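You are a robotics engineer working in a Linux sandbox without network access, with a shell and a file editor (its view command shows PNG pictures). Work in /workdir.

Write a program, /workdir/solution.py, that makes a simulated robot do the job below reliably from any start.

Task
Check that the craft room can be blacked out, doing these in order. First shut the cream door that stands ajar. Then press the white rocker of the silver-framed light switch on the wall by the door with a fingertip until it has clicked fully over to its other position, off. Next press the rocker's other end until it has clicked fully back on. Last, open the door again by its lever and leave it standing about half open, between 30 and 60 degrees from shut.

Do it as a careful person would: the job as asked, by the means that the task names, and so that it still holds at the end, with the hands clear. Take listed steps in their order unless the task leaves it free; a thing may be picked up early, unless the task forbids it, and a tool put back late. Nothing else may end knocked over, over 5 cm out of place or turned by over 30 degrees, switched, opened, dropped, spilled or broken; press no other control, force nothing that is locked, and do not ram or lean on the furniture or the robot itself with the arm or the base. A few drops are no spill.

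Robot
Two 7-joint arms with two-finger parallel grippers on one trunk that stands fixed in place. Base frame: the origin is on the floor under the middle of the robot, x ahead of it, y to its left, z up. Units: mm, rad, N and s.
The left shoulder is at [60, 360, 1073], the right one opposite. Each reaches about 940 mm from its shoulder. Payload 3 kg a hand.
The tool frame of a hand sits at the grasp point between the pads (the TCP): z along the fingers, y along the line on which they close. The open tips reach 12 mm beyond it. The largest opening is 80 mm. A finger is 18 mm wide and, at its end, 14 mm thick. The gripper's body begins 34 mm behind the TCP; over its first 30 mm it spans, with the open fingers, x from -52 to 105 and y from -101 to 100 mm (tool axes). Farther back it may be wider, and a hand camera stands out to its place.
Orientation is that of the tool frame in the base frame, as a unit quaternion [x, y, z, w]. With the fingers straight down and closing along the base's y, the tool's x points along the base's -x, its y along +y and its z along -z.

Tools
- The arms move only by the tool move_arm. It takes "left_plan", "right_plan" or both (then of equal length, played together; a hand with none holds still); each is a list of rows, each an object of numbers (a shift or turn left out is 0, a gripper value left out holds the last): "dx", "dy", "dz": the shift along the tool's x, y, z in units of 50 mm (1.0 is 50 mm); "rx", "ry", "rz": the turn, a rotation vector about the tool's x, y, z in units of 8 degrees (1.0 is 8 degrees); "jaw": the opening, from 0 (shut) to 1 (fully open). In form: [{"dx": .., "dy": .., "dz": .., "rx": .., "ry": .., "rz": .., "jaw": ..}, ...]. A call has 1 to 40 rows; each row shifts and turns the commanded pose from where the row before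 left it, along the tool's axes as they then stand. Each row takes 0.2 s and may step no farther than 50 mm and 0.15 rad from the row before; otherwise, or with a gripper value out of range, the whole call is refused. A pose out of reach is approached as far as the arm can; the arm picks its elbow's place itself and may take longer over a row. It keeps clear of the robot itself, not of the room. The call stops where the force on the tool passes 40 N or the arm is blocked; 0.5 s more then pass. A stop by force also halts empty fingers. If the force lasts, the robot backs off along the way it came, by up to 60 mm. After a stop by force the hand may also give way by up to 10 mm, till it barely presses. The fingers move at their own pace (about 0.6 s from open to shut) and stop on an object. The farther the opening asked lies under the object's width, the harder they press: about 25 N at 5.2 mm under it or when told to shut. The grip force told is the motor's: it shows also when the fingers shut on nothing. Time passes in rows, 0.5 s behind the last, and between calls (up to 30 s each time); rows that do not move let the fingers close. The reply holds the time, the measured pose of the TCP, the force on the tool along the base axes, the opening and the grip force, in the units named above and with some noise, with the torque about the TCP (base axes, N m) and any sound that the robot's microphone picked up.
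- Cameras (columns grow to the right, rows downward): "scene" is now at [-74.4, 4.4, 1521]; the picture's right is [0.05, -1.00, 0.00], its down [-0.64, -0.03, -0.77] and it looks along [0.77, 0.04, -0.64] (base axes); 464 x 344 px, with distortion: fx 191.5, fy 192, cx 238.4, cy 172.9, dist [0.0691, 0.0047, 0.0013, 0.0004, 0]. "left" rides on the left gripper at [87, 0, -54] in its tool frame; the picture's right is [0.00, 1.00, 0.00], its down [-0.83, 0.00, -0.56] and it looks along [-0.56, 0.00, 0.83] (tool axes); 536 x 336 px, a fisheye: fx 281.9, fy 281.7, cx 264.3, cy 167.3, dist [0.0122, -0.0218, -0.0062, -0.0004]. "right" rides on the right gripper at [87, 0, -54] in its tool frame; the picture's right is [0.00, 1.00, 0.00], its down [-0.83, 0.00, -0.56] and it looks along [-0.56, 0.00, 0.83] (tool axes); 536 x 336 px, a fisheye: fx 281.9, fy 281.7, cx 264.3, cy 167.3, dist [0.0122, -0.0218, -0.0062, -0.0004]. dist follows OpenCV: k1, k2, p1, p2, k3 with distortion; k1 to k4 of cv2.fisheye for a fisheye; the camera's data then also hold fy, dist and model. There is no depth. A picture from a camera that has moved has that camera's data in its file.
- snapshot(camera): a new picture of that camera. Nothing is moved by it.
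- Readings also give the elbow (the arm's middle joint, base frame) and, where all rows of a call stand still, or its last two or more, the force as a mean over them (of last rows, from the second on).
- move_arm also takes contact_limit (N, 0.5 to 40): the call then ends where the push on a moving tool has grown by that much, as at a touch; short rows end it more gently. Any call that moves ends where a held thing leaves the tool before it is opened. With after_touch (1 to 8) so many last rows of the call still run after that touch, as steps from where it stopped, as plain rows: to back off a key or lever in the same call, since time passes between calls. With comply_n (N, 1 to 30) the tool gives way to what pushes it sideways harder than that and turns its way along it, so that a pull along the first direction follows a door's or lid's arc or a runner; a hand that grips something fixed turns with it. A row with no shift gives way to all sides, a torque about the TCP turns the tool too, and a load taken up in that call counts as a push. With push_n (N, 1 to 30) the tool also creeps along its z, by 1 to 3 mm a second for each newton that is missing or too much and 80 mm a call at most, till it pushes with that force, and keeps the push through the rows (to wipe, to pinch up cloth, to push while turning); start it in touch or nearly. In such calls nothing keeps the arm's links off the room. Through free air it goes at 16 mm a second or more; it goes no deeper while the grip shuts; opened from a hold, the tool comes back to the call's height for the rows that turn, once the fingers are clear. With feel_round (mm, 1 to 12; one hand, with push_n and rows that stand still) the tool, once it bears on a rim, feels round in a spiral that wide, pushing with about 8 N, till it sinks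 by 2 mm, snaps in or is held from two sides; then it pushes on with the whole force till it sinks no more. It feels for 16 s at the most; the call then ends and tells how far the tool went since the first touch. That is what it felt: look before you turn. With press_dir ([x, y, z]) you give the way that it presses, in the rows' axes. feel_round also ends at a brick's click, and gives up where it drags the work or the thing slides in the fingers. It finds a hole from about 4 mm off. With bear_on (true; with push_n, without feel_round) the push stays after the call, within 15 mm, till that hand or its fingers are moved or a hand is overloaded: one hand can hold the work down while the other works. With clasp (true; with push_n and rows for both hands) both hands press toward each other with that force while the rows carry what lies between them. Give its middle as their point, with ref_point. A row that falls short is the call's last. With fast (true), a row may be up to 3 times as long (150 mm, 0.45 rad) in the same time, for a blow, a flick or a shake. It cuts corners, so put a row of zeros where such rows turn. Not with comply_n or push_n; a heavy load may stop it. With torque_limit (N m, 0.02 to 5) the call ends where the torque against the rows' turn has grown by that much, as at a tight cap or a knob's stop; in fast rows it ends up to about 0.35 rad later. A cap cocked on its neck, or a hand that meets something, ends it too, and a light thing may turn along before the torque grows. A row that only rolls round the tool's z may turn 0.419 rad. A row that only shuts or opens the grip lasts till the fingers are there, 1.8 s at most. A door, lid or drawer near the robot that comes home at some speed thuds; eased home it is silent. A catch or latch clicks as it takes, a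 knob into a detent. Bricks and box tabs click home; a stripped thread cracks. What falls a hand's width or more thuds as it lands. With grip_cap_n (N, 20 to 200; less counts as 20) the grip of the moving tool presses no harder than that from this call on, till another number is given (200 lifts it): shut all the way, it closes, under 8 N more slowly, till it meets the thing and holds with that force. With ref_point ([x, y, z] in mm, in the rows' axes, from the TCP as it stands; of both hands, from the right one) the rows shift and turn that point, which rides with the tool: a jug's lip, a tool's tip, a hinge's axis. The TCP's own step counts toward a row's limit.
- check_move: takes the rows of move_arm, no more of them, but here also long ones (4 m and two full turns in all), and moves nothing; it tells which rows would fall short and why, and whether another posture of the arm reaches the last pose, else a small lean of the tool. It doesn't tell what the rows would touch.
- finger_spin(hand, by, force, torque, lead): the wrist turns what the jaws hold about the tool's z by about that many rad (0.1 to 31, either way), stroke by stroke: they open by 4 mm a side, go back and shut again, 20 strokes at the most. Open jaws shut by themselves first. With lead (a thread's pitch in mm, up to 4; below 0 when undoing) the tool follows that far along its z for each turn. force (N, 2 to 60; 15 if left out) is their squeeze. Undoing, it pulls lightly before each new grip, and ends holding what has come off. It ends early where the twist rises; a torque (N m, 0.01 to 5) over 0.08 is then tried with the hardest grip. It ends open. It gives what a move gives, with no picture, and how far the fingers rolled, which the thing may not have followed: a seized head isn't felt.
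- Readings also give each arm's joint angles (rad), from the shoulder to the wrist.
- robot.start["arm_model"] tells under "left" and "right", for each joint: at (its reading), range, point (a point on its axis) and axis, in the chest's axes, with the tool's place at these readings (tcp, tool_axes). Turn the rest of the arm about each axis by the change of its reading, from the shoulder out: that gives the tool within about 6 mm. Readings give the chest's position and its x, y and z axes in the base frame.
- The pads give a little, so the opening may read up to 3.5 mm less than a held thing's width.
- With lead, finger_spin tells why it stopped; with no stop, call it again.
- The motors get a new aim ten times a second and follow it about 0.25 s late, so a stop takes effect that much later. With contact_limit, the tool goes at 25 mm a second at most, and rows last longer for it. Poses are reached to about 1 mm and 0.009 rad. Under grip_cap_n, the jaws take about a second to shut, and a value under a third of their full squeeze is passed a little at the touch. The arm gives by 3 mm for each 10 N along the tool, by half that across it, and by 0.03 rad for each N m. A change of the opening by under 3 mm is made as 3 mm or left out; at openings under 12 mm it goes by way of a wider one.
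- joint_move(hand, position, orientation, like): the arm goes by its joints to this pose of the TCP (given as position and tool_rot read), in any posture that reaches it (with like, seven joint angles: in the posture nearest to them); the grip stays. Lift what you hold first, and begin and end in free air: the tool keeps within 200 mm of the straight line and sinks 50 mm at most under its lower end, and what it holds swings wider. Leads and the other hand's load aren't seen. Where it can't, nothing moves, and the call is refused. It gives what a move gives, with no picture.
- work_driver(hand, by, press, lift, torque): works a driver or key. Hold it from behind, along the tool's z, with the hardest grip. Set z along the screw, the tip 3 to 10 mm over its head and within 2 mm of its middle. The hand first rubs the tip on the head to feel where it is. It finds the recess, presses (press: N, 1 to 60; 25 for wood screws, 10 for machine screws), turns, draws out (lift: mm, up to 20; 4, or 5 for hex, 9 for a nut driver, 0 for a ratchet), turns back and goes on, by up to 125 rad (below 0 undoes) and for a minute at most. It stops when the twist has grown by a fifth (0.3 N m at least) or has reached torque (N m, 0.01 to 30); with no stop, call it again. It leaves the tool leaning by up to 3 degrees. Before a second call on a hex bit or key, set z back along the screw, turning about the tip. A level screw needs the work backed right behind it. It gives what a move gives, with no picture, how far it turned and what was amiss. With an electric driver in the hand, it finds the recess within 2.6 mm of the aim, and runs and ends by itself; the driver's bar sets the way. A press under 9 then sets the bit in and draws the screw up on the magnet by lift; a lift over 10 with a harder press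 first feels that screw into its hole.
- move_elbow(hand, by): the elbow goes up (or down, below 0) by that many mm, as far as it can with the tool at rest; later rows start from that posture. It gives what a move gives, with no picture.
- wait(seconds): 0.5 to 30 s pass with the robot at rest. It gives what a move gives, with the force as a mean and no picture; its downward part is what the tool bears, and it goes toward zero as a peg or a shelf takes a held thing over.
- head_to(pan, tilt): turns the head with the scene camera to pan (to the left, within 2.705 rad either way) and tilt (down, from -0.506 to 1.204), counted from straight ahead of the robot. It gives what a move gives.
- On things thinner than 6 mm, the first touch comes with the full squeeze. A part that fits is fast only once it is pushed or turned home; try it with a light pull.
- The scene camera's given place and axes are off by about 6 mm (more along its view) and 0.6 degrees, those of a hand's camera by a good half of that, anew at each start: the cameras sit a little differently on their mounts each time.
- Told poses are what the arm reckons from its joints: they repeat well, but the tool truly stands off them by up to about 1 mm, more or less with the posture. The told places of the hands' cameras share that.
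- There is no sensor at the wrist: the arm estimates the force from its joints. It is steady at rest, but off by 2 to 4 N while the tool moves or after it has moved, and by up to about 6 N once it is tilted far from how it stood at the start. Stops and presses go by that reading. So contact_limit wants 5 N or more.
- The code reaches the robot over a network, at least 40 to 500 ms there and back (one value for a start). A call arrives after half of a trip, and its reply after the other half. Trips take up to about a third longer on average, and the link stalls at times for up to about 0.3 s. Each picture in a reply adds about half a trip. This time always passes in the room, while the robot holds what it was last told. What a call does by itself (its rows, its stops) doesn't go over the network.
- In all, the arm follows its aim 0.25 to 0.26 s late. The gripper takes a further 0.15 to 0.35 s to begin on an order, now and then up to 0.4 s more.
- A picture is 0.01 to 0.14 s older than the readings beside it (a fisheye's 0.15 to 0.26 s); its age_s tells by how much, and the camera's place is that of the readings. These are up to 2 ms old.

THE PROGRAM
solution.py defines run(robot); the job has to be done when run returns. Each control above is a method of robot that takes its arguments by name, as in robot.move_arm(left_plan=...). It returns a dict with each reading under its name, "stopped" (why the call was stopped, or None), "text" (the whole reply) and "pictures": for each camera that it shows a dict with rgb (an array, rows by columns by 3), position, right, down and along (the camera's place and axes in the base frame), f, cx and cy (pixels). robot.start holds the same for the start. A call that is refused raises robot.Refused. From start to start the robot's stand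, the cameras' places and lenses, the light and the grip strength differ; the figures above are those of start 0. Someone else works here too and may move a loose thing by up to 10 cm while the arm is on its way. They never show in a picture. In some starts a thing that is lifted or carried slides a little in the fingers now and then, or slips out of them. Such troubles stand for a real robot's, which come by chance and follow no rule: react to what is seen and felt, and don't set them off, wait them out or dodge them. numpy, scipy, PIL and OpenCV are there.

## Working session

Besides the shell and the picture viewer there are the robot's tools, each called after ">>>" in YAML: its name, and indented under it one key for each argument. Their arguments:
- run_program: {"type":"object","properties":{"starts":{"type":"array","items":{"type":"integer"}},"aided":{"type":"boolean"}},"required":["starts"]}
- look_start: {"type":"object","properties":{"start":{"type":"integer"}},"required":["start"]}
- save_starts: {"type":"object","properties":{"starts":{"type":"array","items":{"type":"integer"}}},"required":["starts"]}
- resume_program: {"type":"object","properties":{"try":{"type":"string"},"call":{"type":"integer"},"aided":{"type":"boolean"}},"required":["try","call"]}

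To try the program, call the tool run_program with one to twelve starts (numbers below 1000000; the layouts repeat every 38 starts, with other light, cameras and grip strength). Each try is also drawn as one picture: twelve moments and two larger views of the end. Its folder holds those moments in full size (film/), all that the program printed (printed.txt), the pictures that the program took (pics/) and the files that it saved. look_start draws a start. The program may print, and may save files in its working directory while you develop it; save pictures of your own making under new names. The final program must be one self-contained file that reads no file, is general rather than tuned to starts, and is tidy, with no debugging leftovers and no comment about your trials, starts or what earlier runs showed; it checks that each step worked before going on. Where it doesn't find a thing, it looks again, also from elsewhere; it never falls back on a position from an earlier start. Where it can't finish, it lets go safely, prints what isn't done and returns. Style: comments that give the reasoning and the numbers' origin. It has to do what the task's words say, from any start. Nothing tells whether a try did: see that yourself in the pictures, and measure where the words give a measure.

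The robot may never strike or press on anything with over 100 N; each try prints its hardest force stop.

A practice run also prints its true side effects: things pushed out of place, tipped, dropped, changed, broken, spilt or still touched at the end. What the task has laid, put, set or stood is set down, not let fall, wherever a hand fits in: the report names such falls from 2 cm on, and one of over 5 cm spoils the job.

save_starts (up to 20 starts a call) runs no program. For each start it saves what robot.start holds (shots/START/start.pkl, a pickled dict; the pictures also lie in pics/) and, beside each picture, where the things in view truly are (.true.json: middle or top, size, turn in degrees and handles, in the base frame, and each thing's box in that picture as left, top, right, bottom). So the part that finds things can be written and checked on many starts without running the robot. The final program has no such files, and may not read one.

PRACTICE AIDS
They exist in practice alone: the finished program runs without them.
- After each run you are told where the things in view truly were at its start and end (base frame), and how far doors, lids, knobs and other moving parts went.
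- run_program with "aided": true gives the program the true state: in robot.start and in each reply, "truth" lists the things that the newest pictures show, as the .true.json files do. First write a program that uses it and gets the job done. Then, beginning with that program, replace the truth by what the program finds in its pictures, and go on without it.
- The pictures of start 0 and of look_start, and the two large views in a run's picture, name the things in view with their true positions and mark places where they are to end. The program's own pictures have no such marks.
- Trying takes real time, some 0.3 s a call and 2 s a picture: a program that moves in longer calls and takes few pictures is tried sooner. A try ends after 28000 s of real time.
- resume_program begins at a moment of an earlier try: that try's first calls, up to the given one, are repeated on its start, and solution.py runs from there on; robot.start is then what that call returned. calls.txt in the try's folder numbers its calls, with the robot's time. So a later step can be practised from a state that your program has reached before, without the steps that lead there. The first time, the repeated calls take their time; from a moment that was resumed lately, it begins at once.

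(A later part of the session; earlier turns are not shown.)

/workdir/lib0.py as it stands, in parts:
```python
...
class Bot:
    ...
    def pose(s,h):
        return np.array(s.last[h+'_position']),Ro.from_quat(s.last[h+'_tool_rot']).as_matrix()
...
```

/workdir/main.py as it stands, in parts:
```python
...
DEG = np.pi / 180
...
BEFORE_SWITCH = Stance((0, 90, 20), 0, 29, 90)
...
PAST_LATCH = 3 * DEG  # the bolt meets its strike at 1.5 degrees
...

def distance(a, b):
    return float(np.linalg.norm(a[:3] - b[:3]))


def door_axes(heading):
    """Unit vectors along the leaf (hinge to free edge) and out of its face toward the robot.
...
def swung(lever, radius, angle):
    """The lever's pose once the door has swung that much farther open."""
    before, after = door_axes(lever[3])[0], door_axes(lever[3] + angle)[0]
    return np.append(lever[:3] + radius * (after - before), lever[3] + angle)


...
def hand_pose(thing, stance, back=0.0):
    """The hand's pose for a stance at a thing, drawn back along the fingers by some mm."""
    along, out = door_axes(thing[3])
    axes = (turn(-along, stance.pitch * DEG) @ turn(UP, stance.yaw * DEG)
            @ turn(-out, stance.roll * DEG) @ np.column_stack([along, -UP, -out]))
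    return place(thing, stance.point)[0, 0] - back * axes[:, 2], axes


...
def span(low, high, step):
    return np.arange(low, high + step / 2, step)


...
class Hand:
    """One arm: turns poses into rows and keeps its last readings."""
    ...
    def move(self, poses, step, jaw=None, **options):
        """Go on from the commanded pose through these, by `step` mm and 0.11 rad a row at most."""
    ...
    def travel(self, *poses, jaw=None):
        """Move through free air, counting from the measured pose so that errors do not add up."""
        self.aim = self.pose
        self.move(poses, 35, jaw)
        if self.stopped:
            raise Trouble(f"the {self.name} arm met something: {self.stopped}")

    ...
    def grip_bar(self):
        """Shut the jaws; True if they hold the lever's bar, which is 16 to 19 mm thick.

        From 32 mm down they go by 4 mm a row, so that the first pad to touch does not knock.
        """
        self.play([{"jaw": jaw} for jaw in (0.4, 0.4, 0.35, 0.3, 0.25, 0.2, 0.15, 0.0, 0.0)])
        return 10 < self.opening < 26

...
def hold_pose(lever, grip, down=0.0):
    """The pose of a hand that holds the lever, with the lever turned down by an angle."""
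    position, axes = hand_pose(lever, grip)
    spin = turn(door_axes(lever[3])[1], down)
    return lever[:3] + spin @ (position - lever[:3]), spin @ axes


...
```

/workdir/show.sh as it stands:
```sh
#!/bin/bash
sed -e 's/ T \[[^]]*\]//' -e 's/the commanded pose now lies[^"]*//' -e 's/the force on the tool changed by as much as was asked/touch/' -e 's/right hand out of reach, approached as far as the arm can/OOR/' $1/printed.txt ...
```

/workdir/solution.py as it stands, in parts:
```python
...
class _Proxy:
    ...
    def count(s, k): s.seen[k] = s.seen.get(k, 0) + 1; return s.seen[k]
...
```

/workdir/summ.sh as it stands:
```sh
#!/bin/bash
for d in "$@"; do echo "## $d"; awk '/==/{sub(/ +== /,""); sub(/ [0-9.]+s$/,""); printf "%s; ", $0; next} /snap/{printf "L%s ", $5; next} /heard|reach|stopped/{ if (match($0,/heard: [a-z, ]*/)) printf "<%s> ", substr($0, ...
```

>>> run_program:
  starts: [0,3,4,8,22,28]

```text
start 0: the program ran to its end; ended at 213 s after 98 calls; force stops 0; side effects: none; picture: runs/016_start0/film.png
truly, at the start (base frame, mm): door middle [670.0, 307.0, 999.0], turned to 15.0 degrees (shut 0.0, open 100.0); light switch rocker middle [736.0, -350.0, 1143.0], turned to 7.0 degrees (shut -7.0, open 7.0); door lever middle [595.0, 28.0, 1021.0], turned to -0.0 degrees (shut 0.0, open 40.0)
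truly, at the end (base frame, mm): door middle [504.0, 385.0, 999.0], turned to 42.0 degrees (shut 0.0, open 100.0); door lever middle [311.0, 170.0, 1021.0], turned to -0.0 degrees (shut 0.0, open 40.0)
truly, parts that move: door turns from 0 (shut) to 100 (open) degrees: 15 at the start, -0 to 42 on the way, 42 at the end; light switch rocker turns from -7 (shut) to 7 (open) degrees: 7 at the start, -7 to 7 on the way, 7 at the end; door lever turns from 0 (shut) to 40 (open) degrees: -0 at the start, -0 to 37.8 on the way, -0 at the end
fault: slip2a
Done: door shut, light off and on again, door left 40 degrees open.

start 3: the program ran to its end; ended at 165 s after 98 calls; force stops 0; side effects: none; picture: runs/016_start3/film.png
truly, at the start (base frame, mm): door middle [670.0, 307.0, 999.0], turned to 15.0 degrees (shut 0.0, open 100.0); light switch rocker middle [736.0, -350.0, 1143.0], turned to 7.0 degrees (shut -7.0, open 7.0); door lever middle [595.0, 28.0, 1021.0], turned to -0.0 degrees (shut 0.0, open 40.0)
truly, at the end (base frame, mm): door middle [517.0, 374.0, 999.0], turned to 39.6 degrees (shut 0.0, open 100.0); light switch rocker middle [736.0, -350.0, 1143.0], turned to 7.0 degrees (shut -7.0, open 7.0); door lever middle [333.0, 152.0, 1021.0], turned to -0.0 degrees (shut 0.0, open 40.0)
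truly, parts that move: door turns from 0 (shut) to 100 (open) degrees: 15 at the start, -0 to 39.6 on the way, 39.6 at the end; light switch rocker turns from -7 (shut) to 7 (open) degrees: 7 at the start, -7 to 7 on the way, 7 at the end; door lever turns from 0 (shut) to 40 (open) degrees: -0 at the start, -0 to 36.8 on the way, -0 at the end
fault: slip2c
Done: door shut, light off and on again, door left 40 degrees open.

start 4: the program ran to its end; ended at 221 s after 112 calls; force stops 0; side effects: none; picture: runs/016_start4/film.png
truly, at the start (base frame, mm): door middle [770.0, 307.0, 999.0], turned to 15.0 degrees (shut 0.0, open 100.0); light switch rocker middle [836.0, -350.0, 1143.0], turned to 7.0 degrees (shut -7.0, open 7.0); door lever middle [695.0, 28.0, 1021.0], turned to -0.0 degrees (shut 0.0, open 40.0)
truly, at the end (base frame, mm): door middle [606.0, 382.0, 999.0], turned to 41.5 degrees (shut 0.0, open 100.0); light switch rocker middle [836.0, -350.0, 1143.0], turned to 7.0 degrees (shut -7.0, open 7.0); door lever middle [415.0, 166.0, 1021.0], turned to -0.0 degrees (shut 0.0, open 40.0)
truly, parts that move: door turns from 0 (shut) to 100 (open) degrees: 15 at the start, -0 to 41.5 on the way, 41.5 at the end; light switch rocker turns from -7 (shut) to 7 (open) degrees: 7 at the start, -7 to 7 on the way, 7 at the end; door lever turns from 0 (shut) to 40 (open) degrees: -0 at the start, -0 to 36.6 on the way, -0 at the end
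fault: miss
Done: door shut, light off and on again, door left 40 degrees open.

start 8: the program ran to its end; ended at 179 s after 104 calls; force stops 0; side effects: none; picture: runs/016_start8/film.png
truly, at the start (base frame, mm): door middle [720.0, 357.0, 999.0], turned to 15.0 degrees (shut 0.0, open 100.0); light switch rocker middle [786.0, -300.0, 1143.0], turned to 7.0 degrees (shut -7.0, open 7.0); door lever middle [645.0, 78.0, 1021.0], turned to -0.0 degrees (shut 0.0, open 40.0)
truly, at the end (base frame, mm): door middle [554.0, 434.0, 999.0], turned to 41.9 degrees (shut 0.0, open 100.0); light switch rocker middle [786.0, -300.0, 1143.0], turned to 7.0 degrees (shut -7.0, open 7.0); door lever middle [361.0, 219.0, 1021.0], turned to -0.0 degrees (shut 0.0, open 40.0)
truly, parts that move: door turns from 0 (shut) to 100 (open) degrees: 15 at the start, -0 to 41.9 on the way, 41.9 at the end; light switch rocker turns from -7 (shut) to 7 (open) degrees: 7 at the start, -7 to 7 on the way, 7 at the end; door lever turns from 0 (shut) to 40 (open) degrees: -0 at the start, -0 to 36.6 on the way, -0 at the end
fault: slip2a
Done: door shut, light off and on again, door left 41 degrees open.

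start 22: the program ran to its end; ended at 189 s after 98 calls; force stops 0; side effects: none; picture: runs/016_start22/film.png
truly, at the start (base frame, mm): door middle [770.0, 357.0, 999.0], turned to 15.0 degrees (shut 0.0, open 100.0); light switch rocker middle [836.0, -300.0, 1143.0], turned to 7.0 degrees (shut -7.0, open 7.0); door lever middle [695.0, 78.0, 1021.0], turned to -0.0 degrees (shut 0.0, open 40.0)
truly, at the end (base frame, mm): door middle [604.0, 434.0, 999.0], turned to 42.0 degrees (shut 0.0, open 100.0); light switch rocker middle [836.0, -300.0, 1143.0], turned to 7.0 degrees (shut -7.0, open 7.0); door lever middle [411.0, 220.0, 1021.0], turned to -0.0 degrees (shut 0.0, open 40.0)
truly, parts that move: door turns from 0 (shut) to 100 (open) degrees: 15 at the start, -0 to 42 on the way, 42 at the end; light switch rocker turns from -7 (shut) to 7 (open) degrees: 7 at the start, -7 to 7 on the way, 7 at the end; door lever turns from 0 (shut) to 40 (open) degrees: -0 at the start, -0 to 37.5 on the way, -0 at the end
fault: slip2a
Done: door shut, light off and on again, door left 40 degrees open.

start 28: the program ran to its end; ended at 196 s after 98 calls; force stops 1, the hardest at 40 N; side effects: none; picture: runs/016_start28/film.png
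truly, at the start (base frame, mm): door middle [770.0, 357.0, 999.0], turned to 15.0 degrees (shut 0.0, open 100.0); light switch rocker middle [836.0, -300.0, 1143.0], turned to 7.0 degrees (shut -7.0, open 7.0); door lever middle [695.0, 78.0, 1021.0], turned to -0.0 degrees (shut 0.0, open 40.0)
truly, at the end (base frame, mm): door middle [615.0, 426.0, 999.0], turned to 39.9 degrees (shut 0.0, open 100.0); light switch rocker middle [836.0, -300.0, 1143.0], turned to 7.0 degrees (shut -7.0, open 7.0); door lever middle [429.0, 205.0, 1021.0], turned to -0.0 degrees (shut 0.0, open 40.0)
truly, parts that move: door turns from 0 (shut) to 100 (open) degrees: 15 at the start, -0 to 40 on the way, 39.9 at the end; light switch rocker turns from -7 (shut) to 7 (open) degrees: 7 at the start, -7 to 7 on the way, 7 at the end; door lever turns from 0 (shut) to 40 (open) degrees: -0 at the start, -0 to 37.3 on the way, -0 at the end
fault: slip2c
Done: door shut, light off and on again, door left 39 degrees open.
```

```bash
cd /workdir && grep -H -E "passed its limit|reach" runs/016_*/log.txt | sed -E 's/the force on the tool//' | cut -c1-260; echo; for d in runs/016_*; do echo "$d: $(awk '/== flip_rocker -1/{p=1} p' $d/log.txt | grep -E '== (spot|pull)|INJECT' | sed -E 's/ +== //; s/ [0-9.]+s$//; s/ +/ /g' | tr '\n' ';')"; done
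```

```text
runs/016_start28/log.txt:46 m 82.1 32 {'contact_limit': 14} [820.2, -299.9, 1157.7] F [0.9, -1.2, 0.8] 0.0 [-2.84, -0.35, 2.85, 1.87, -0.27, -0.13, 0.36] ['heard: click', 'stopped in row 21 (right hand):  passed its limit at 40 N (the readings are from after t

runs/016_start0: pull_door [ 461.8 35.1 1020.5 24.4];INJECT slip2a;pull_door [ 279.3 147.5 1020.5 41.6];spot_lever [ 424.6 59.3 1014.5 27.6] 0.62;pull_door [ 284. 143.3 1020.5 41.2];spot_lever [ 286.7 158.8 1014.5 40.6] 0.51;
runs/016_start22: pull_door [ 561.2 81.6 1019.4 23.5];INJECT slip2a;pull_door [ 378.1 195.1 1019.1 40.1];spot_lever [ 518.1 114.1 1025.4 27.2] 0.53;pull_door [ 377. 196.1 1019.1 40.2];spot_lever [ 379.5 206.7 1019.4 40.2] 0.35;
runs/016_start28: pull_door [ 562.9 78.2 1019.6 22.7];INJECT slip2c;pull_door [ 378.9 196.2 1019.6 40.7];spot_lever [ 467.9 114.2 1025.6 31. ] 0.57;pull_door [ 377.7 197.3 1019.6 40.9];spot_lever [ 388.8 187. 1013.6 38.5] 0.48;
runs/016_start3: pull_door [ 465.3 36.6 1020.3 24.5];INJECT slip2c;pull_door [ 283.7 143.9 1019.8 40.7];spot_lever [ 374.2 62.4 1014.3 32.8] 0.65;pull_door [ 285.1 142.7 1019.8 40.6];spot_lever [ 283.8 131.2 1014.3 41.8] 0.45;
runs/016_start4: INJECT miss;pull_door [ 849.5 -29.4 1019.3 1.3];pull_door [ 557.9 37.7 1019.1 24.6];INJECT miss;pull_door [ 558.4 32.1 1018.8 23.9];spot_lever [ 554.6 32.7 1025.3 24.7] 0.55;pull_door [ 371.6 150.5 1018.6 41. ];spot_lever [ 375.5 154.9 1019.3 41.2] 0.53;
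runs/016_start8: pull_door [ 506. 89.5 1020.2 24.7];INJECT slip2a;pull_door [ 319.7 205.7 1019.4 41.9];spot_lever [ 444.9 115. 1014.2 29.9] 0.54;pull_door [ 318.6 206.7 1019.4 42.1];spot_lever [ 318.3 206.7 1014.2 41.9] 0.26;spot_lever [ 318.3 206.7 1014.2 41.9] 0.3;spot_lever [ 308.6 197.5 1014.2 42.9] 0.36;
```

```bash
cd /workdir && sed -n '/^# -* the arms and cameras/,$p' main.py
```

```text
# ---------------------------------------------------------------- the arms and cameras

class Hand:
    """One arm: turns poses into rows and keeps its last readings."""

    def __init__(self, robot, name):
        self.robot, self.name = robot, name
        self.clicks = 0
        self.mount_shift, self.mount_score = np.zeros(3), 0.5  # a worse fit is not the pads
        self.note(robot.start)
        self.aim = self.pose  # the commanded pose, from which the next row counts

    def note(self, reply):
        self.pose = (np.array(reply[f"{self.name}_position"], float),
                     Rotation.from_quat(reply[f"{self.name}_tool_rot"]).as_matrix())
        self.opening = reply[f"{self.name}_opening"]
        self.stopped = reply["stopped"]
        self.clicks += sum(line.count("click") for line in reply["text"].splitlines()
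                           if line.startswith("heard"))

    def play(self, rows, **options):
        """Send rows, 40 to a call; False if the arm was stopped or they were out of its reach."""
        for first in range(0, len(rows), 40):
            reply = self.robot.move_arm(**{f"{self.name}_plan": rows[first:first + 40]}, **options)
            self.note(reply)
            if self.stopped or "out of reach" in reply["text"]:
                self.aim = self.pose
                return False
        return True

    def move(self, poses, step, jaw=None, **options):
        """Go on from the commanded pose through these, by `step` mm and 0.11 rad a row at most."""
        position, axes = self.aim
        rows = []
        for goal, goal_axes in poses:
            spin = Rotation.from_matrix(axes.T @ goal_axes).as_rotvec()
            count = int(np.ceil(max(distance(goal, position) / step,
                                    np.linalg.norm(spin) / 0.11, 1)))
            for _ in range(count):
                values = np.append(axes.T @ (goal - position) / 50, spin / (8 * DEG)) / count
                row = dict(zip(("dx", "dy", "dz", "rx", "ry", "rz"), values.tolist()))
                rows.append(row if jaw is None else {**row, "jaw": jaw})
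                axes = axes @ turn(spin, 1 / count)
            position = goal
        self.aim = poses[-1]
        return self.play(rows, **options)

    def travel(self, *poses, jaw=None):
        """Move through free air, counting from the measured pose so that errors do not add up."""
        self.aim = self.pose
        self.move(poses, 35, jaw)
        if self.stopped:
            raise Trouble(f"the {self.name} arm met something: {self.stopped}")

    def change_posture(self, pose, posture):
        position, axes = pose
        self.note(self.robot.joint_move(hand=self.name, position=position.tolist(), like=posture,
                                        orientation=Rotation.from_matrix(axes).as_quat().tolist()))
        self.aim = self.pose
        if self.stopped:
            raise Trouble(f"the {self.name} arm met something: {self.stopped}")

    def press(self, shift, force):
        """Creep on by a shift; True if it met that force first.

        At 5 mm a second the 0.25 s that a stop takes adds only some 4 N.
        """
        position, axes = self.aim
        self.move([(position + shift, axes)], 1, contact_limit=force)
        return bool(self.stopped)

    def grip_bar(self):
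        """Shut the jaws; True if they hold the lever's bar, which is 16 to 19 mm thick.

        From 32 mm down they go by 4 mm a row, so that the first pad to touch does not knock.
        """
        self.play([{"jaw": jaw} for jaw in (0.4, 0.4, 0.35, 0.3, 0.25, 0.2, 0.15, 0.0, 0.0)])
        return 10 < self.opening < 26

    def let_go(self):
        """Open the jaws to 56 mm and draw them straight back, slowly."""
        self.play([{"jaw": 0.7}] * 2)
        position, axes = self.aim = self.pose
        self.move([(position - 55 * axes[:, 2], axes)], 15)

    def look(self):
        """A picture of the hand's camera, with the camera's place corrected."""
        self.note(self.robot.wait(seconds=0.5))  # pictures are up to 0.26 s old
        pic = self.robot.snapshot(camera=self.name)["pictures"][self.name]
        if self.opening > 78 and self.mount_score < 0.9:
            shift, score = fit_mount(pic)
            if score > self.mount_score:
                self.mount_shift, self.mount_score = shift, score
        return {**pic, "position": pic["position"] + self.mount_shift @ camera_axes(pic)}

    def look_from(self, poses):
        """A picture from each pose; open jaws leave the middle of the view free."""
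        pics = []
        for pose in poses:
            self.travel(pose, jaw=1.0)
            pics.append(self.look())
        return pics


def head_look(robot, pan, tilt):
    robot.head_to(pan=pan, tilt=tilt)
    robot.wait(seconds=0.5)
    return robot.snapshot(camera="scene")["pictures"]["scene"]


def clear_the_view(robot, hand):
    """Draw both hands back from the door and park the left arm at the side, off its sweep."""
    left = Hand(robot, "left")
    (_, y, z), axes = left.pose
    left.travel((np.array([380, y + 30, z]), axes))
    left.change_posture((np.array([60.0, 840, 1300]), turn(UP, 90 * DEG) @ axes), PARKED_POSTURE)
    (_, y, z), axes = hand.pose
    hand.travel((np.array([400, y - 30, z]), axes), (np.array([400.0, -360, 1280]), axes))


# ---------------------------------------------------------------- finding things

def lever_from_head(robot, candidates, pan, tilt):
    """The lever's rough pose and the head camera's place; the head looks about if need be.

    Only a few pixels wide, the lever scores 0.3 to 0.6 by the lens, other places under half that.
    """
    finds = []
    for more_pan, more_tilt in ((0, 0), (0.3, 0), (-0.3, 0), (0, -0.25), (0, 0.25)):
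        pic = head_look(robot, pan + more_pan, tilt + more_tilt)
        lever, score = spot_lever(pic, candidates)
        finds.append((score, lever, pic["position"]))
        if score > 0.35:
            break
    score, lever, eye = max(finds, key=lambda find: find[0])
    if score < 0.22:
        raise Trouble("the head camera does not find the door's lever")
    return lever, eye


def lever_from_hand(hand, guess, candidates, views):
    """The lever's pose to about 3 mm, from views that are taken around the guess."""
    elsewhere = np.zeros(4)
    for _ in range(4):
        pics = hand.look_from([hand_pose(guess + elsewhere, view) for view in views])
        lever, score = fit_lever(pics, candidates)
        if score < 0.45:  # a true fit scores about 0.7, a false one half that
            elsewhere += (0, -15, 30, 0)  # from higher up the chrome mirrors other things
        elif distance(lever, guess) > 60:  # seen from afar: go and look from close by
            guess = lever
        else:
            return lever
    raise Trouble("the hand camera does not find the door's lever")


def near(lever):
    """Candidates for a lever that is known to some 30 mm and 20 degrees."""
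    return around(lever, *[span(-40, 40, 8)] * 3, span(-20, 20, 10) * DEG)


def find_lever(robot, hand):
    """Find the lever with nothing known but that it is in reach, about a metre up."""
    anywhere = around(np.zeros(4), span(250, 1000, 12), span(-500, 600, 10), [1000],
                      span(0, 40, 10) * DEG)
    guess, eye = lever_from_head(robot, anywhere, 0.1, 0.55)
    # That gives the line of sight; the hand camera tells how far along it the lever is.
    line = [np.append(eye + k * (guess[:3] - eye), 0) for k in span(0.75, 1.25, 0.012)]
    candidates = around(line, [0], span(-24, 24, 8), span(-24, 24, 8), span(0, 40, 8) * DEG)
    hand.change_posture(hand_pose(guess, FAR_VIEW), LOOKING_POSTURE)
    guess = lever_from_hand(hand, guess, candidates, [FAR_VIEW])
    return lever_from_hand(hand, guess, near(guess), CLOSE_VIEWS)


def find_radius(robot, lever):
    """The distance from the spindle to the hinge: how far the cream goes in the door's plane."""
    reach = span(300, 1200, 4)
    points = place(lever, [(-r, 0, up) for up in span(-400, 400, 50) for r in reach])
    for pan in (0.4, 0.2, 0.6):
        pic = head_look(robot, pan, 0.4)
        cream = np.median(sample(pic, cream_map(pic), points.reshape(-1, len(reach), 3)), 0)
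        radius = reach[np.argmax(np.cumsum(cream - 0.5))]
        if 530 < radius < 900:  # room doors are 610 to 930 mm wide
            return radius
    raise Trouble("the door's hinge side is not to be seen")


def find_switch(hand, shut):
    """Find the switch on the wall past the shut door's free edge, and measure it from close by."""
    hand.travel(hand_pose(shut, CHANGE_OVER))
    hand.change_posture(hand_pose(shut, WALL_VIEWS[0]), SWITCH_POSTURE)
    wall = place(shut, around(np.zeros(3), span(130, 750, 6), (0, 25), span(-250, 450, 6)))[0]
    candidates = np.c_[wall, np.full(len(wall), shut[3])]
    for view in WALL_VIEWS:
        guess, score = fit_switch(hand.look_from([hand_pose(shut, view)]), candidates)
        if score > 0.5:  # a true fit scores 0.7 to 1
            pics = hand.look_from([hand_pose(guess, close) for close in SWITCH_VIEWS])
            switch, score = fit_switch(pics, around(guess, span(-40, 40, 5), span(-20, 20, 4),
                                                    span(-20, 20, 4), [0]))
            if score > 0.5:
                return switch
    raise Trouble("the light switch is not to be seen")


# ---------------------------------------------------------------- the steps

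def shut_door(hand, lever, radius):
    """Push the door along its arc until the latch clicks; returns the shut door's lever."""
    for force in (28, 36):  # a catch takes up to 25 N; at 40 the arm stops by itself
        start = hand_pose(lever, DOOR_PUSH)[0]
        hand.travel(hand_pose(lever, DOOR_PUSH, 100), jaw=0.0)
        hand.travel(hand_pose(lever, DOOR_PUSH, 25))
        clicks, swing = hand.clicks, 0.0
        for _ in range(8):
            # Swing it until something resists, then creep: the bolt rides up its strike for
            # about 20 mm. If the door goes on past that, it was only stiff.
            hand.move([hand_pose(swung(lever, radius, -swing - more), DOOR_PUSH)
                       for more in span(0, 24, 1) * DEG], 15, contact_limit=7)
            inward = -door_axes(lever[3] - swing_between(start, hand.pose[0], radius))[1]
            home = hand.press(35 * inward, force)
            swing = swing_between(start, hand.pose[0], radius)
            if home:
                break
        pushed = swung(lever, radius, -swing)
        hand.travel(hand_pose(pushed, DOOR_PUSH, 110))
        latched = hand.clicks > clicks
        lever = lever_from_hand(hand, pushed, near(pushed), CLOSE_VIEWS)
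        sprang_back = (lever - pushed)[:3] @ door_axes(lever[3])[1]
        if latched and sprang_back < 10:
            return lever
    raise Trouble("the door does not latch")


def flip_rocker(hand, switch, ends, brighter):
    """Press these ends in turn (1 top, -1 bottom) until the light changes; returns that end.

    An end that is already down does not give, so trying it does no harm.
    """
    def brightness():
        return float(np.median(light_map(hand.look())))

    inward = -door_axes(switch[3])[1]
    hand.travel(hand_pose(switch, BEFORE_SWITCH), jaw=0.0)
    before = brightness()
    for end in ends:
        # The pitched tips touch 17 mm ahead of the TCP and 2 mm above it. They are set 18 mm
        # from the rocker's middle, 10 mm inside its end, and start some 15 mm off it.
        ready = hand_pose(switch, BEFORE_SWITCH._replace(point=(0, 36, 18 * end - 2)))
        hand.travel(ready)
        clicks = hand.clicks
        # Lightly first. A switch takes up to 25 N, under which the arm itself gives by 8 mm.
        for depth, force in ((32, 14), (16, 28)):
            hand.press(depth * inward, force)
            if hand.clicks > clicks:
                break
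        hand.travel(ready, hand_pose(switch, BEFORE_SWITCH))
        change = (brightness() - before) * (1 if brighter else -1)
        # The lamp makes 0.25 to 0.5 in log brightness, the camera's exposure up to 0.1 by itself.
        if change > (0.05 if hand.clicks > clicks else 0.2):
            return end
    raise Trouble("the light does not change when the rocker is pressed")


def hold_pose(lever, grip, down=0.0):
    """The pose of a hand that holds the lever, with the lever turned down by an angle."""
    position, axes = hand_pose(lever, grip)
    spin = turn(door_axes(lever[3])[1], down)
    return lever[:3] + spin @ (position - lever[:3]), spin @ axes


def unlatch(hand, lever, radius):
    """Turn the held lever down, draw the door past its latch and ease the lever up again.

    Returns whether the door came.
    """
    def bearing():
        offset = hand.pose[0] - lever[:3]
        return np.arctan2(-offset @ UP, -offset @ door_axes(lever[3])[0])

    # The arm gives under the lever's spring, by some 8 degrees; measure that and make up for it.
    level, down, free = bearing(), 0.0, True
    for _ in range(3):
        missing = min(LEVER_TURN - (bearing() - level), 52 * DEG - down)
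        if free and missing > DEG:
            angles = np.linspace(down, down + missing, int(missing / (3 * DEG)) + 2)[1:]
            free = hand.move([hold_pose(lever, BAR_GRIP, a) for a in angles], 5)
            down += missing
    ajar = swung(lever, radius, PAST_LATCH)
    # A door that is still latched is not pulled harder than a free one may need.
    free = free and hand.move([hold_pose(ajar, BAR_GRIP, down)], 5, contact_limit=25)
    # The last 15 degrees go slowly, so that the lever comes home quietly.
    angles = [*np.linspace(down, 15 * DEG, 10), *np.linspace(15 * DEG, 0, 26)]
    hand.move([hold_pose(ajar if free else lever, BAR_GRIP, a) for a in angles], 5)
    return free


def pull_door(hand, lever, radius, grip, swing, latched=False):
    """Take the lever, pull the door open by an angle and let go.

    Returns where the lever is if it stayed in the fingers; the caller looks whether it did.
    """
    hold = hold_pose(lever, grip)
    hand.travel(hand_pose(lever, grip, 70), hand_pose(lever, grip, 37), jaw=0.7)
    hand.move([hold], 5, contact_limit=8)
    holding = distance(hand.pose[0], hold[0]) < 8 and hand.grip_bar()
    if holding and (not latched or unlatch(hand, lever, radius)):
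        # Giving way sideways takes up what the hinge's place is off by.
        first = PAST_LATCH if latched else 0.0
        hand.move([hold_pose(swung(lever, radius, angle), grip)
                   for angle in span(first + DEG, swing, DEG)], 15, comply_n=6)
    went = swing_between(hold[0], hand.pose[0], radius + grip.point[0])
    hand.let_go()
    return swung(lever, radius, went)


def open_door(robot, hand, shut, radius):
    """Open the door by its lever and take the hand away; returns the angle that it is seen at.

    Each pull starts from where the door is seen to be, so a missed or lost grip is made good.
    """
    hand.travel(hand_pose(shut, WALL_VIEWS[0]))
    hand.change_posture(hand_pose(shut, BAR_GRIP, 230), LEVER_POSTURE)
    arc = [swung(shut, radius, angle) for angle in span(0, 62, 0.5) * DEG]
    candidates = around(arc, [0], span(-24, 24, 6), (-6, 0, 6), [0])  # the cameras' errors
    # Beside the leaf's edge and pointing down, the hand hides nothing from the head.
    resting = hand_pose(np.array([300.0, -130, 1150, 0]), Stance((0, 0, 0), 0, 63))
    lever, angle = shut, 0.0
    for _ in range(7):
        if angle < CHANGE_GRIP - 3 * DEG:
            guess = pull_door(hand, lever, radius, BAR_GRIP, CHANGE_GRIP - angle,
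                              latched=angle < PAST_LATCH - DEG)
            # At a door that has hardly moved, the side views are past the wrist's range.
            views = SIDE_VIEWS if swing_between(shut, guess, radius) > 12 * DEG else CLOSE_VIEWS
            lever = lever_from_hand(hand, guess, candidates, views)
            angle = swing_between(shut, lever, radius)
            continue
        pull_door(hand, lever, radius, BEND_GRIP, HALF_OPEN - angle)
        position, axes = hand.pose
        way_out = [hand.pose, (position - 150 * LEFT + 60 * UP, turn(LEFT, 0.4) @ axes), resting]
        hand.travel(*way_out[1:])
        # The head is up to 20 mm off, too much for a grip, so it only tells how far the lever
        # has gone along the arc on which the hand camera saw it.
        seen, _ = lever_from_head(robot, candidates, 0.3, 0.8)
        lever = swung(lever, radius, swing_between(shut, seen, radius) - angle)
        angle = swing_between(shut, lever, radius)
        if angle > 57 * DEG:  # the angle is measured to about 3 degrees
            raise Trouble("the door has swung too far open")
        if angle > 33 * DEG:
            return angle
        hand.travel(*way_out[1::-1])
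        if angle < CHANGE_GRIP + 3 * DEG:  # wider open, there is no room for the side views
            lever = lever_from_hand(hand, lever, candidates, SIDE_VIEWS)
            angle = swing_between(shut, lever, radius)
    raise Trouble(f"the door only came to {angle / DEG:.0f} degrees")


def run(robot):
    hand = Hand(robot, "right")
    to_do = ["shut the door", "switch the light off", "switch it on again", "open the door"]
    try:
        clear_the_view(robot, hand)
        ajar = find_lever(robot, hand)
        radius = find_radius(robot, ajar)
        shut = shut_door(hand, ajar, radius)
        to_do.pop(0)
        switch = find_switch(hand, shut)
        end = flip_rocker(hand, switch, (1, -1, 1, -1), brighter=False)
        to_do.pop(0)
        flip_rocker(hand, switch, (-end, -end, -end), brighter=True)
        to_do.pop(0)
        angle = open_door(robot, hand, shut, radius)
        print(f"Done: door shut, light off and on again, door left {angle / DEG:.0f} degrees open.")
    except (Trouble, robot.Refused) as trouble:
        print(f"Not done: {', '.join(to_do)}. Reason: {trouble}")
        hand.let_go()
```

```bash
cd /workdir && grep -E "fit_switch" runs/016_start28/log.txt | tail -1; SW=$(grep -E "fit_switch" runs/016_start28/log.txt | tail -1 | sed -E 's/.*\[ *([^]]*)\].*/\1/; s/ +/,/g; s/,$//'); echo $SW; cat main.py > solution.py; cat >> solution.py <<EOF


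def run(robot):
    hand = Hand(robot, "right")
    switch = np.array([$SW]) * [1, 1, 1, DEG]
    inward = -door_axes(switch[3])[1]
    for offset, step in ((18, 1), (22, 1), (18, 0.5), (22, 0.5)):
        out = []
        for end in (1, -1) * 4:
            ready = hand_pose(switch, BEFORE_SWITCH._replace(point=(0, 28, offset * end - 2)))
            hand.travel(ready); hand.travel(ready)
            clicks = hand.clicks
            position, axes = hand.aim
            hand.move([(position + 20 * inward, axes)], step, contact_limit=14)
            out.append(("HARD" if "passed its limit" in (hand.stopped or "") else "soft" if hand.stopped else "none", hand.clicks - clicks, round(float(hand.pose[0][0]), 1)))
            hand.travel(ready)
        print(offset, step, out)
    hand.travel(hand_pose(switch, BEFORE_SWITCH))
EOF
```

```text
   == fit_switch [ 837.4 -301.2 1140.8   -0.5] 1.0 0.1s
837.4,-301.2,1140.8,-0.5
```

>>> resume_program:
  try: "016_start28"
  call: 45

```text
start 28: the program ran to its end; ended at 378 s after 129 calls; force stops 3, the hardest at 40 N; side effects: none; picture: runs/017_start28/film.png
truly, at the start (base frame, mm): door middle [770.0, 357.0, 999.0], turned to 15.0 degrees (shut 0.0, open 100.0); light switch rocker middle [836.0, -300.0, 1143.0], turned to 7.0 degrees (shut -7.0, open 7.0); door lever middle [695.0, 78.0, 1021.0], turned to -0.0 degrees (shut 0.0, open 40.0)
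truly, at the end (base frame, mm): door middle [872.0, 350.0, 999.0], turned to -0.0 degrees (shut 0.0, open 100.0); light switch rocker middle [836.0, -300.0, 1143.0], turned to 7.0 degrees (shut -7.0, open 7.0); door lever middle [872.0, 61.0, 1021.0], turned to -0.0 degrees (shut 0.0, open 40.0)
truly, parts that move: door turns from 0 (shut) to 100 (open) degrees: 15 at the start, -0 to 15 on the way, -0 at the end; light switch rocker turns from -7 (shut) to 7 (open) degrees: 7 at the start, -7 to 7 on the way, 7 at the end; door lever turns from 0 (shut) to 40 (open) degrees: -0 at the start, -0 to -0 on the way, -0 at the end
18 1 [('soft', 1, 820.4), ('soft', 1, 820.9), ('HARD', 1, 820.2), ('soft', 1, 820.8), ('soft', 1, 820.3), ('soft', 1, 821.0), ('soft', 1, 820.5), ('soft', 1, 820.9)]
22 1 [('soft', 1, 820.7), ('soft', 1, 821.4), ('soft', 1, 820.6), ('HARD', 1, 821.4), ('soft', 1, 820.9), ('soft', 1, 821.4), ('soft', 1, 820.8), ('soft', 1, 821.6)]
18 0.5 [('soft', 1, 820.3), ('soft', 1, 821.1), ('soft', 1, 820.3), ('soft', 1, 820.9), ('HARD', 1, 820.4), ('soft', 1, 820.9), ('soft', 1, 820.2), ('soft', 1, 821.2)]
22 0.5 [('soft', 1, 820.6), ('soft', 1, 821.6), ('soft', 1, 820.7), ('soft', 1, 821.5), ('soft', 1, 820.6), ('soft', 1, 821.7), ('soft', 1, 820.8), ('soft', 1, 821.4)]
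```

```bash
cd /workdir && python - <<'EOF'
s=open('main.py').read()
def rep(a,b):
    global s
    assert s.count(a)==1,(s.count(a),a)
    s=s.replace(a,b)
rep('''        # Giving way sideways takes up what the hinge's place is off by.
        first = PAST_LATCH if latched else 0.0
        hand.move([hold_pose(swung(lever, radius, angle), grip)
                   for angle in span(first + DEG, swing, DEG)], 15, comply_n=6)
''','''        angles = sweep(PAST_LATCH if latched else 0.0, swing, DEG)
        # Giving way sideways takes up what the hinge's place is off by.
        hand.move([hold_pose(swung(lever, radius, a), grip) for a in angles], 15, comply_n=6)
''')
rep('''            angles = np.linspace(down, down + missing, int(missing / (3 * DEG)) + 2)[1:]
''','''            angles = sweep(down, down + missing, 3 * DEG)
''')
rep('''def distance(a, b):
''','''def sweep(start, end, step):
    """Even steps of at most this size that lead from start (left out) to end."""
    return np.linspace(start, end, int(abs(end - start) / step) + 2)[1:]


def distance(a, b):
''')
rep('''    holding = distance(hand.pose[0], hold[0]) < 8 and hand.grip_bar()
''','''    # Stopped short by half the bar's thickness, the tips have met it instead of passing it.
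    holding = distance(hand.pose[0], hold[0]) < 8 and hand.grip_bar()
''')
rep('''        if latched and sprang_back < 10:
''','''        if latched and sprang_back < 10:  # half of the bolt's ride
''')
open('main.py','w').write(s)
EOF
cp main.py solution.py; awk 'length>100{print FILENAME": "FNR": "length}' solution.py; python -c "import solution"; grep -nE "open\(|pickle|truth|import |print\(" solution.py; wc -l solution.py
```

```text
10:import itertools
11:from collections import namedtuple
13:import cv2
14:import numpy as np
15:from scipy.spatial.transform import Rotation
702:        print(f"Done: door shut, light off and on again, door left {angle / DEG:.0f} degrees open.")
704:        print(f"Not done: {', '.join(to_do)}. Reason: {trouble}")
705 solution.py
```

>>> run_program:
  starts: [1064,2015,3010,4013,5028,6052,7014,8026,9031,10039,11047,12056]

```text
start 1064: the program ran to its end; ended at 145 s after 85 calls; force stops 0; side effects: none; picture: runs/018_start1064/film.png
truly, at the start (base frame, mm): door middle [670.0, 307.0, 999.0], turned to 15.0 degrees (shut 0.0, open 100.0); light switch rocker middle [736.0, -350.0, 1143.0], turned to 7.0 degrees (shut -7.0, open 7.0); door lever middle [595.0, 28.0, 1021.0], turned to -0.0 degrees (shut 0.0, open 40.0)
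truly, at the end (base frame, mm): door middle [515.0, 376.0, 999.0], turned to 39.8 degrees (shut 0.0, open 100.0); door lever middle [331.0, 154.0, 1021.0], turned to -0.0 degrees (shut 0.0, open 40.0)
truly, parts that move: door turns from 0 (shut) to 100 (open) degrees: 15 at the start, -0 to 39.9 on the way, 39.8 at the end; light switch rocker turns from -7 (shut) to 7 (open) degrees: 7 at the start, -7 to 7 on the way, 7 at the end; door lever turns from 0 (shut) to 40 (open) degrees: -0 at the start, -0 to 37.2 on the way, -0 at the end
Done: door shut, light off and on again, door left 39 degrees open.

start 2015: the program ran to its end; ended at 145 s after 85 calls; force stops 0; side effects: none; picture: runs/018_start2015/film.png
truly, at the start (base frame, mm): door middle [720.0, 307.0, 999.0], turned to 15.0 degrees (shut 0.0, open 100.0); light switch rocker middle [786.0, -350.0, 1143.0], turned to 7.0 degrees (shut -7.0, open 7.0); door lever middle [645.0, 29.0, 1021.0], turned to -0.0 degrees (shut 0.0, open 40.0)
truly, at the end (base frame, mm): door middle [558.0, 381.0, 999.0], turned to 41.1 degrees (shut 0.0, open 100.0); light switch rocker middle [786.0, -350.0, 1143.0], turned to 7.0 degrees (shut -7.0, open 7.0); door lever middle [368.0, 164.0, 1021.0], turned to -0.0 degrees (shut 0.0, open 40.0)
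truly, parts that move: door turns from 0 (shut) to 100 (open) degrees: 15 at the start, -0 to 41.2 on the way, 41.1 at the end; light switch rocker turns from -7 (shut) to 7 (open) degrees: 7 at the start, -7 to 7 on the way, 7 at the end; door lever turns from 0 (shut) to 40 (open) degrees: -0 at the start, -0 to 36.9 on the way, -0 at the end
Done: door shut, light off and on again, door left 40 degrees open.

start 3010: the program ran to its end; ended at 149 s after 85 calls; force stops 0; side effects: none; picture: runs/018_start3010/film.png
truly, at the start (base frame, mm): door middle [720.0, 357.0, 999.0], turned to 15.0 degrees (shut 0.0, open 100.0); light switch rocker middle [786.0, -300.0, 1143.0], turned to 7.0 degrees (shut -7.0, open 7.0); door lever middle [645.0, 78.0, 1021.0], turned to -0.0 degrees (shut 0.0, open 40.0)
truly, at the end (base frame, mm): door middle [559.0, 430.0, 999.0], turned to 41.0 degrees (shut 0.0, open 100.0); light switch rocker middle [786.0, -300.0, 1143.0], turned to 7.0 degrees (shut -7.0, open 7.0); door lever middle [370.0, 213.0, 1021.0], turned to -0.0 degrees (shut 0.0, open 40.0)
truly, parts that move: door turns from 0 (shut) to 100 (open) degrees: 15 at the start, -0 to 41 on the way, 41 at the end; light switch rocker turns from -7 (shut) to 7 (open) degrees: 7 at the start, -7 to 7 on the way, 7 at the end; door lever turns from 0 (shut) to 40 (open) degrees: -0 at the start, -0 to 36.9 on the way, -0 at the end
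Done: door shut, light off and on again, door left 40 degrees open.

start 4013: the program ran to its end; ended at 167 s after 85 calls; force stops 0; side effects: none; picture: runs/018_start4013/film.png
truly, at the start (base frame, mm): door middle [720.0, 357.0, 999.0], turned to 15.0 degrees (shut 0.0, open 100.0); light switch rocker middle [786.0, -300.0, 1143.0], turned to 7.0 degrees (shut -7.0, open 7.0); door lever middle [645.0, 78.0, 1021.0], turned to -0.0 degrees (shut 0.0, open 40.0)
truly, at the end (base frame, mm): door middle [556.0, 433.0, 999.0], turned to 41.6 degrees (shut 0.0, open 100.0); light switch rocker middle [786.0, -300.0, 1143.0], turned to 7.0 degrees (shut -7.0, open 7.0); door lever middle [364.0, 217.0, 1021.0], turned to -0.0 degrees (shut 0.0, open 40.0)
truly, parts that move: door turns from 0 (shut) to 100 (open) degrees: 15 at the start, -0 to 41.6 on the way, 41.6 at the end; light switch rocker turns from -7 (shut) to 7 (open) degrees: 7 at the start, -7 to 7 on the way, 7 at the end; door lever turns from 0 (shut) to 40 (open) degrees: -0 at the start, -0 to 36.6 on the way, -0 at the end
Done: door shut, light off and on again, door left 40 degrees open.

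start 5028: the program ran to its end; ended at 160 s after 85 calls; force stops 0; side effects: none; picture: runs/018_start5028/film.png
truly, at the start (base frame, mm): door middle [770.0, 307.0, 999.0], turned to 15.0 degrees (shut 0.0, open 100.0); light switch rocker middle [836.0, -350.0, 1143.0], turned to 7.0 degrees (shut -7.0, open 7.0); door lever middle [695.0, 28.0, 1021.0], turned to -0.0 degrees (shut 0.0, open 40.0)
truly, at the end (base frame, mm): door middle [606.0, 383.0, 999.0], turned to 41.6 degrees (shut 0.0, open 100.0); light switch rocker middle [836.0, -350.0, 1143.0], turned to 7.0 degrees (shut -7.0, open 7.0); door lever middle [414.0, 167.0, 1021.0], turned to -0.0 degrees (shut 0.0, open 40.0)
truly, parts that move: door turns from 0 (shut) to 100 (open) degrees: 15 at the start, -0 to 41.6 on the way, 41.6 at the end; light switch rocker turns from -7 (shut) to 7 (open) degrees: 7 at the start, -7 to 7 on the way, 7 at the end; door lever turns from 0 (shut) to 40 (open) degrees: -0 at the start, -0 to 37 on the way, -0 at the end
Done: door shut, light off and on again, door left 39 degrees open.

start 6052: the program ran to its end; ended at 156 s after 86 calls; force stops 0; side effects: none; picture: runs/018_start6052/film.png
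truly, at the start (base frame, mm): door middle [720.0, 307.0, 999.0], turned to 15.0 degrees (shut 0.0, open 100.0); light switch rocker middle [786.0, -350.0, 1143.0], turned to 7.0 degrees (shut -7.0, open 7.0); door lever middle [645.0, 29.0, 1021.0], turned to -0.0 degrees (shut 0.0, open 40.0)
truly, at the end (base frame, mm): door middle [557.0, 382.0, 999.0], turned to 41.4 degrees (shut 0.0, open 100.0); light switch rocker middle [786.0, -350.0, 1143.0], turned to 7.0 degrees (shut -7.0, open 7.0); door lever middle [366.0, 165.0, 1021.0], turned to -0.0 degrees (shut 0.0, open 40.0)
truly, parts that move: door turns from 0 (shut) to 100 (open) degrees: 15 at the start, -0 to 41.4 on the way, 41.4 at the end; light switch rocker turns from -7 (shut) to 7 (open) degrees: 7 at the start, -7 to 7 on the way, 7 at the end; door lever turns from 0 (shut) to 40 (open) degrees: -0 at the start, -0 to 37.4 on the way, -0 at the end
Done: door shut, light off and on again, door left 41 degrees open.

start 7014: the program ran to its end; ended at 158 s after 85 calls; force stops 0; side effects: none; picture: runs/018_start7014/film.png
truly, at the start (base frame, mm): door middle [770.0, 357.0, 999.0], turned to 15.0 degrees (shut 0.0, open 100.0); light switch rocker middle [836.0, -300.0, 1143.0], turned to 7.0 degrees (shut -7.0, open 7.0); door lever middle [695.0, 79.0, 1021.0], turned to -0.0 degrees (shut 0.0, open 40.0)
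truly, at the end (base frame, mm): door middle [609.0, 431.0, 999.0], turned to 41.0 degrees (shut 0.0, open 100.0); light switch rocker middle [836.0, -300.0, 1143.0], turned to 7.0 degrees (shut -7.0, open 7.0); door lever middle [419.0, 213.0, 1021.0], turned to -0.0 degrees (shut 0.0, open 40.0)
truly, parts that move: door turns from 0 (shut) to 100 (open) degrees: 15 at the start, -0 to 41.1 on the way, 41 at the end; light switch rocker turns from -7 (shut) to 7 (open) degrees: 7 at the start, -7 to 7 on the way, 7 at the end; door lever turns from 0 (shut) to 40 (open) degrees: -0 at the start, -0 to 36.7 on the way, -0 at the end
Done: door shut, light off and on again, door left 41 degrees open.

start 8026: the program ran to its end; ended at 147 s after 86 calls; force stops 0; side effects: none; picture: runs/018_start8026/film.png
truly, at the start (base frame, mm): door middle [720.0, 357.0, 999.0], turned to 15.0 degrees (shut 0.0, open 100.0); light switch rocker middle [786.0, -300.0, 1143.0], turned to 7.0 degrees (shut -7.0, open 7.0); door lever middle [645.0, 78.0, 1021.0], turned to -0.0 degrees (shut 0.0, open 40.0)
truly, at the end (base frame, mm): door middle [555.0, 433.0, 999.0], turned to 41.7 degrees (shut 0.0, open 100.0); light switch rocker middle [786.0, -300.0, 1143.0], turned to 7.0 degrees (shut -7.0, open 7.0); door lever middle [363.0, 218.0, 1021.0], turned to -0.0 degrees (shut 0.0, open 40.0)
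truly, parts that move: door turns from 0 (shut) to 100 (open) degrees: 15 at the start, -0 to 41.8 on the way, 41.7 at the end; light switch rocker turns from -7 (shut) to 7 (open) degrees: 7 at the start, -7 to 7 on the way, 7 at the end; door lever turns from 0 (shut) to 40 (open) degrees: -0 at the start, -0 to 37.8 on the way, -0 at the end
Done: door shut, light off and on again, door left 41 degrees open.

start 9031: the program ran to its end; ended at 196 s after 91 calls; force stops 0; side effects: none; picture: runs/018_start9031/film.png
truly, at the start (base frame, mm): door middle [720.0, 357.0, 999.0], turned to 15.0 degrees (shut 0.0, open 100.0); light switch rocker middle [786.0, -300.0, 1143.0], turned to 7.0 degrees (shut -7.0, open 7.0); door lever middle [645.0, 79.0, 1021.0], turned to -0.0 degrees (shut 0.0, open 40.0)
truly, at the end (base frame, mm): door middle [553.0, 435.0, 999.0], turned to 42.0 degrees (shut 0.0, open 100.0); light switch rocker middle [786.0, -300.0, 1143.0], turned to 7.0 degrees (shut -7.0, open 7.0); door lever middle [360.0, 221.0, 1021.0], turned to -0.0 degrees (shut 0.0, open 40.0)
truly, parts that move: door turns from 0 (shut) to 100 (open) degrees: 15 at the start, -0 to 42.1 on the way, 42 at the end; light switch rocker turns from -7 (shut) to 7 (open) degrees: 7 at the start, -7 to 7 on the way, 7 at the end; door lever turns from 0 (shut) to 40 (open) degrees: -0 at the start, -0 to 36.7 on the way, -0 at the end
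Done: door shut, light off and on again, door left 40 degrees open.

start 10039: the program ran to its end; ended at 164 s after 85 calls; force stops 0; side effects: none; picture: runs/018_start10039/film.png
truly, at the start (base frame, mm): door middle [770.0, 357.0, 999.0], turned to 15.0 degrees (shut 0.0, open 100.0); light switch rocker middle [836.0, -300.0, 1143.0], turned to 7.0 degrees (shut -7.0, open 7.0); door lever middle [695.0, 78.0, 1021.0], turned to -0.0 degrees (shut 0.0, open 40.0)
truly, at the end (base frame, mm): door middle [610.0, 429.0, 999.0], turned to 40.7 degrees (shut 0.0, open 100.0); light switch rocker middle [836.0, -300.0, 1143.0], turned to 7.0 degrees (shut -7.0, open 7.0); door lever middle [422.0, 211.0, 1021.0], turned to -0.0 degrees (shut 0.0, open 40.0)
truly, parts that move: door turns from 0 (shut) to 100 (open) degrees: 15 at the start, -0 to 40.8 on the way, 40.7 at the end; light switch rocker turns from -7 (shut) to 7 (open) degrees: 7 at the start, -7 to 7 on the way, 7 at the end; door lever turns from 0 (shut) to 40 (open) degrees: -0 at the start, -0 to 37.4 on the way, -0 at the end
Done: door shut, light off and on again, door left 40 degrees open.

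start 11047: the program ran to its end; ended at 155 s after 85 calls; force stops 1, the hardest at 40 N; side effects: none; picture: runs/018_start11047/film.png
truly, at the start (base frame, mm): door middle [720.0, 357.0, 999.0], turned to 15.0 degrees (shut 0.0, open 100.0); light switch rocker middle [786.0, -300.0, 1143.0], turned to 7.0 degrees (shut -7.0, open 7.0); door lever middle [645.0, 78.0, 1021.0], turned to -0.0 degrees (shut 0.0, open 40.0)
truly, at the end (base frame, mm): door middle [564.0, 427.0, 999.0], turned to 40.1 degrees (shut 0.0, open 100.0); light switch rocker middle [786.0, -300.0, 1143.0], turned to 7.0 degrees (shut -7.0, open 7.0); door lever middle [378.0, 206.0, 1021.0], turned to -0.0 degrees (shut 0.0, open 40.0)
truly, parts that move: door turns from 0 (shut) to 100 (open) degrees: 15 at the start, -0 to 40.2 on the way, 40.1 at the end; light switch rocker turns from -7 (shut) to 7 (open) degrees: 7 at the start, -7 to 7 on the way, 7 at the end; door lever turns from 0 (shut) to 40 (open) degrees: -0 at the start, -0 to 37.1 on the way, -0 at the end
Done: door shut, light off and on again, door left 40 degrees open.

start 12056: the program ran to its end; ended at 185 s after 98 calls; force stops 0; side effects: none; picture: runs/018_start12056/film.png
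truly, at the start (base frame, mm): door middle [720.0, 307.0, 999.0], turned to 15.0 degrees (shut 0.0, open 100.0); light switch rocker middle [786.0, -350.0, 1143.0], turned to 7.0 degrees (shut -7.0, open 7.0); door lever middle [645.0, 28.0, 1021.0], turned to -0.0 degrees (shut 0.0, open 40.0)
truly, at the end (base frame, mm): door middle [552.0, 386.0, 999.0], turned to 42.2 degrees (shut 0.0, open 100.0); light switch rocker middle [786.0, -350.0, 1143.0], turned to 7.0 degrees (shut -7.0, open 7.0); door lever middle [358.0, 172.0, 1021.0], turned to -0.0 degrees (shut 0.0, open 40.0)
truly, parts that move: door turns from 0 (shut) to 100 (open) degrees: 15 at the start, -0 to 42.3 on the way, 42.2 at the end; light switch rocker turns from -7 (shut) to 7 (open) degrees: 7 at the start, -7 to 7 on the way, 7 at the end; door lever turns from 0 (shut) to 40 (open) degrees: -0 at the start, -0 to 37.8 on the way, -0 at the end
Done: door shut, light off and on again, door left 40 degrees open.
```

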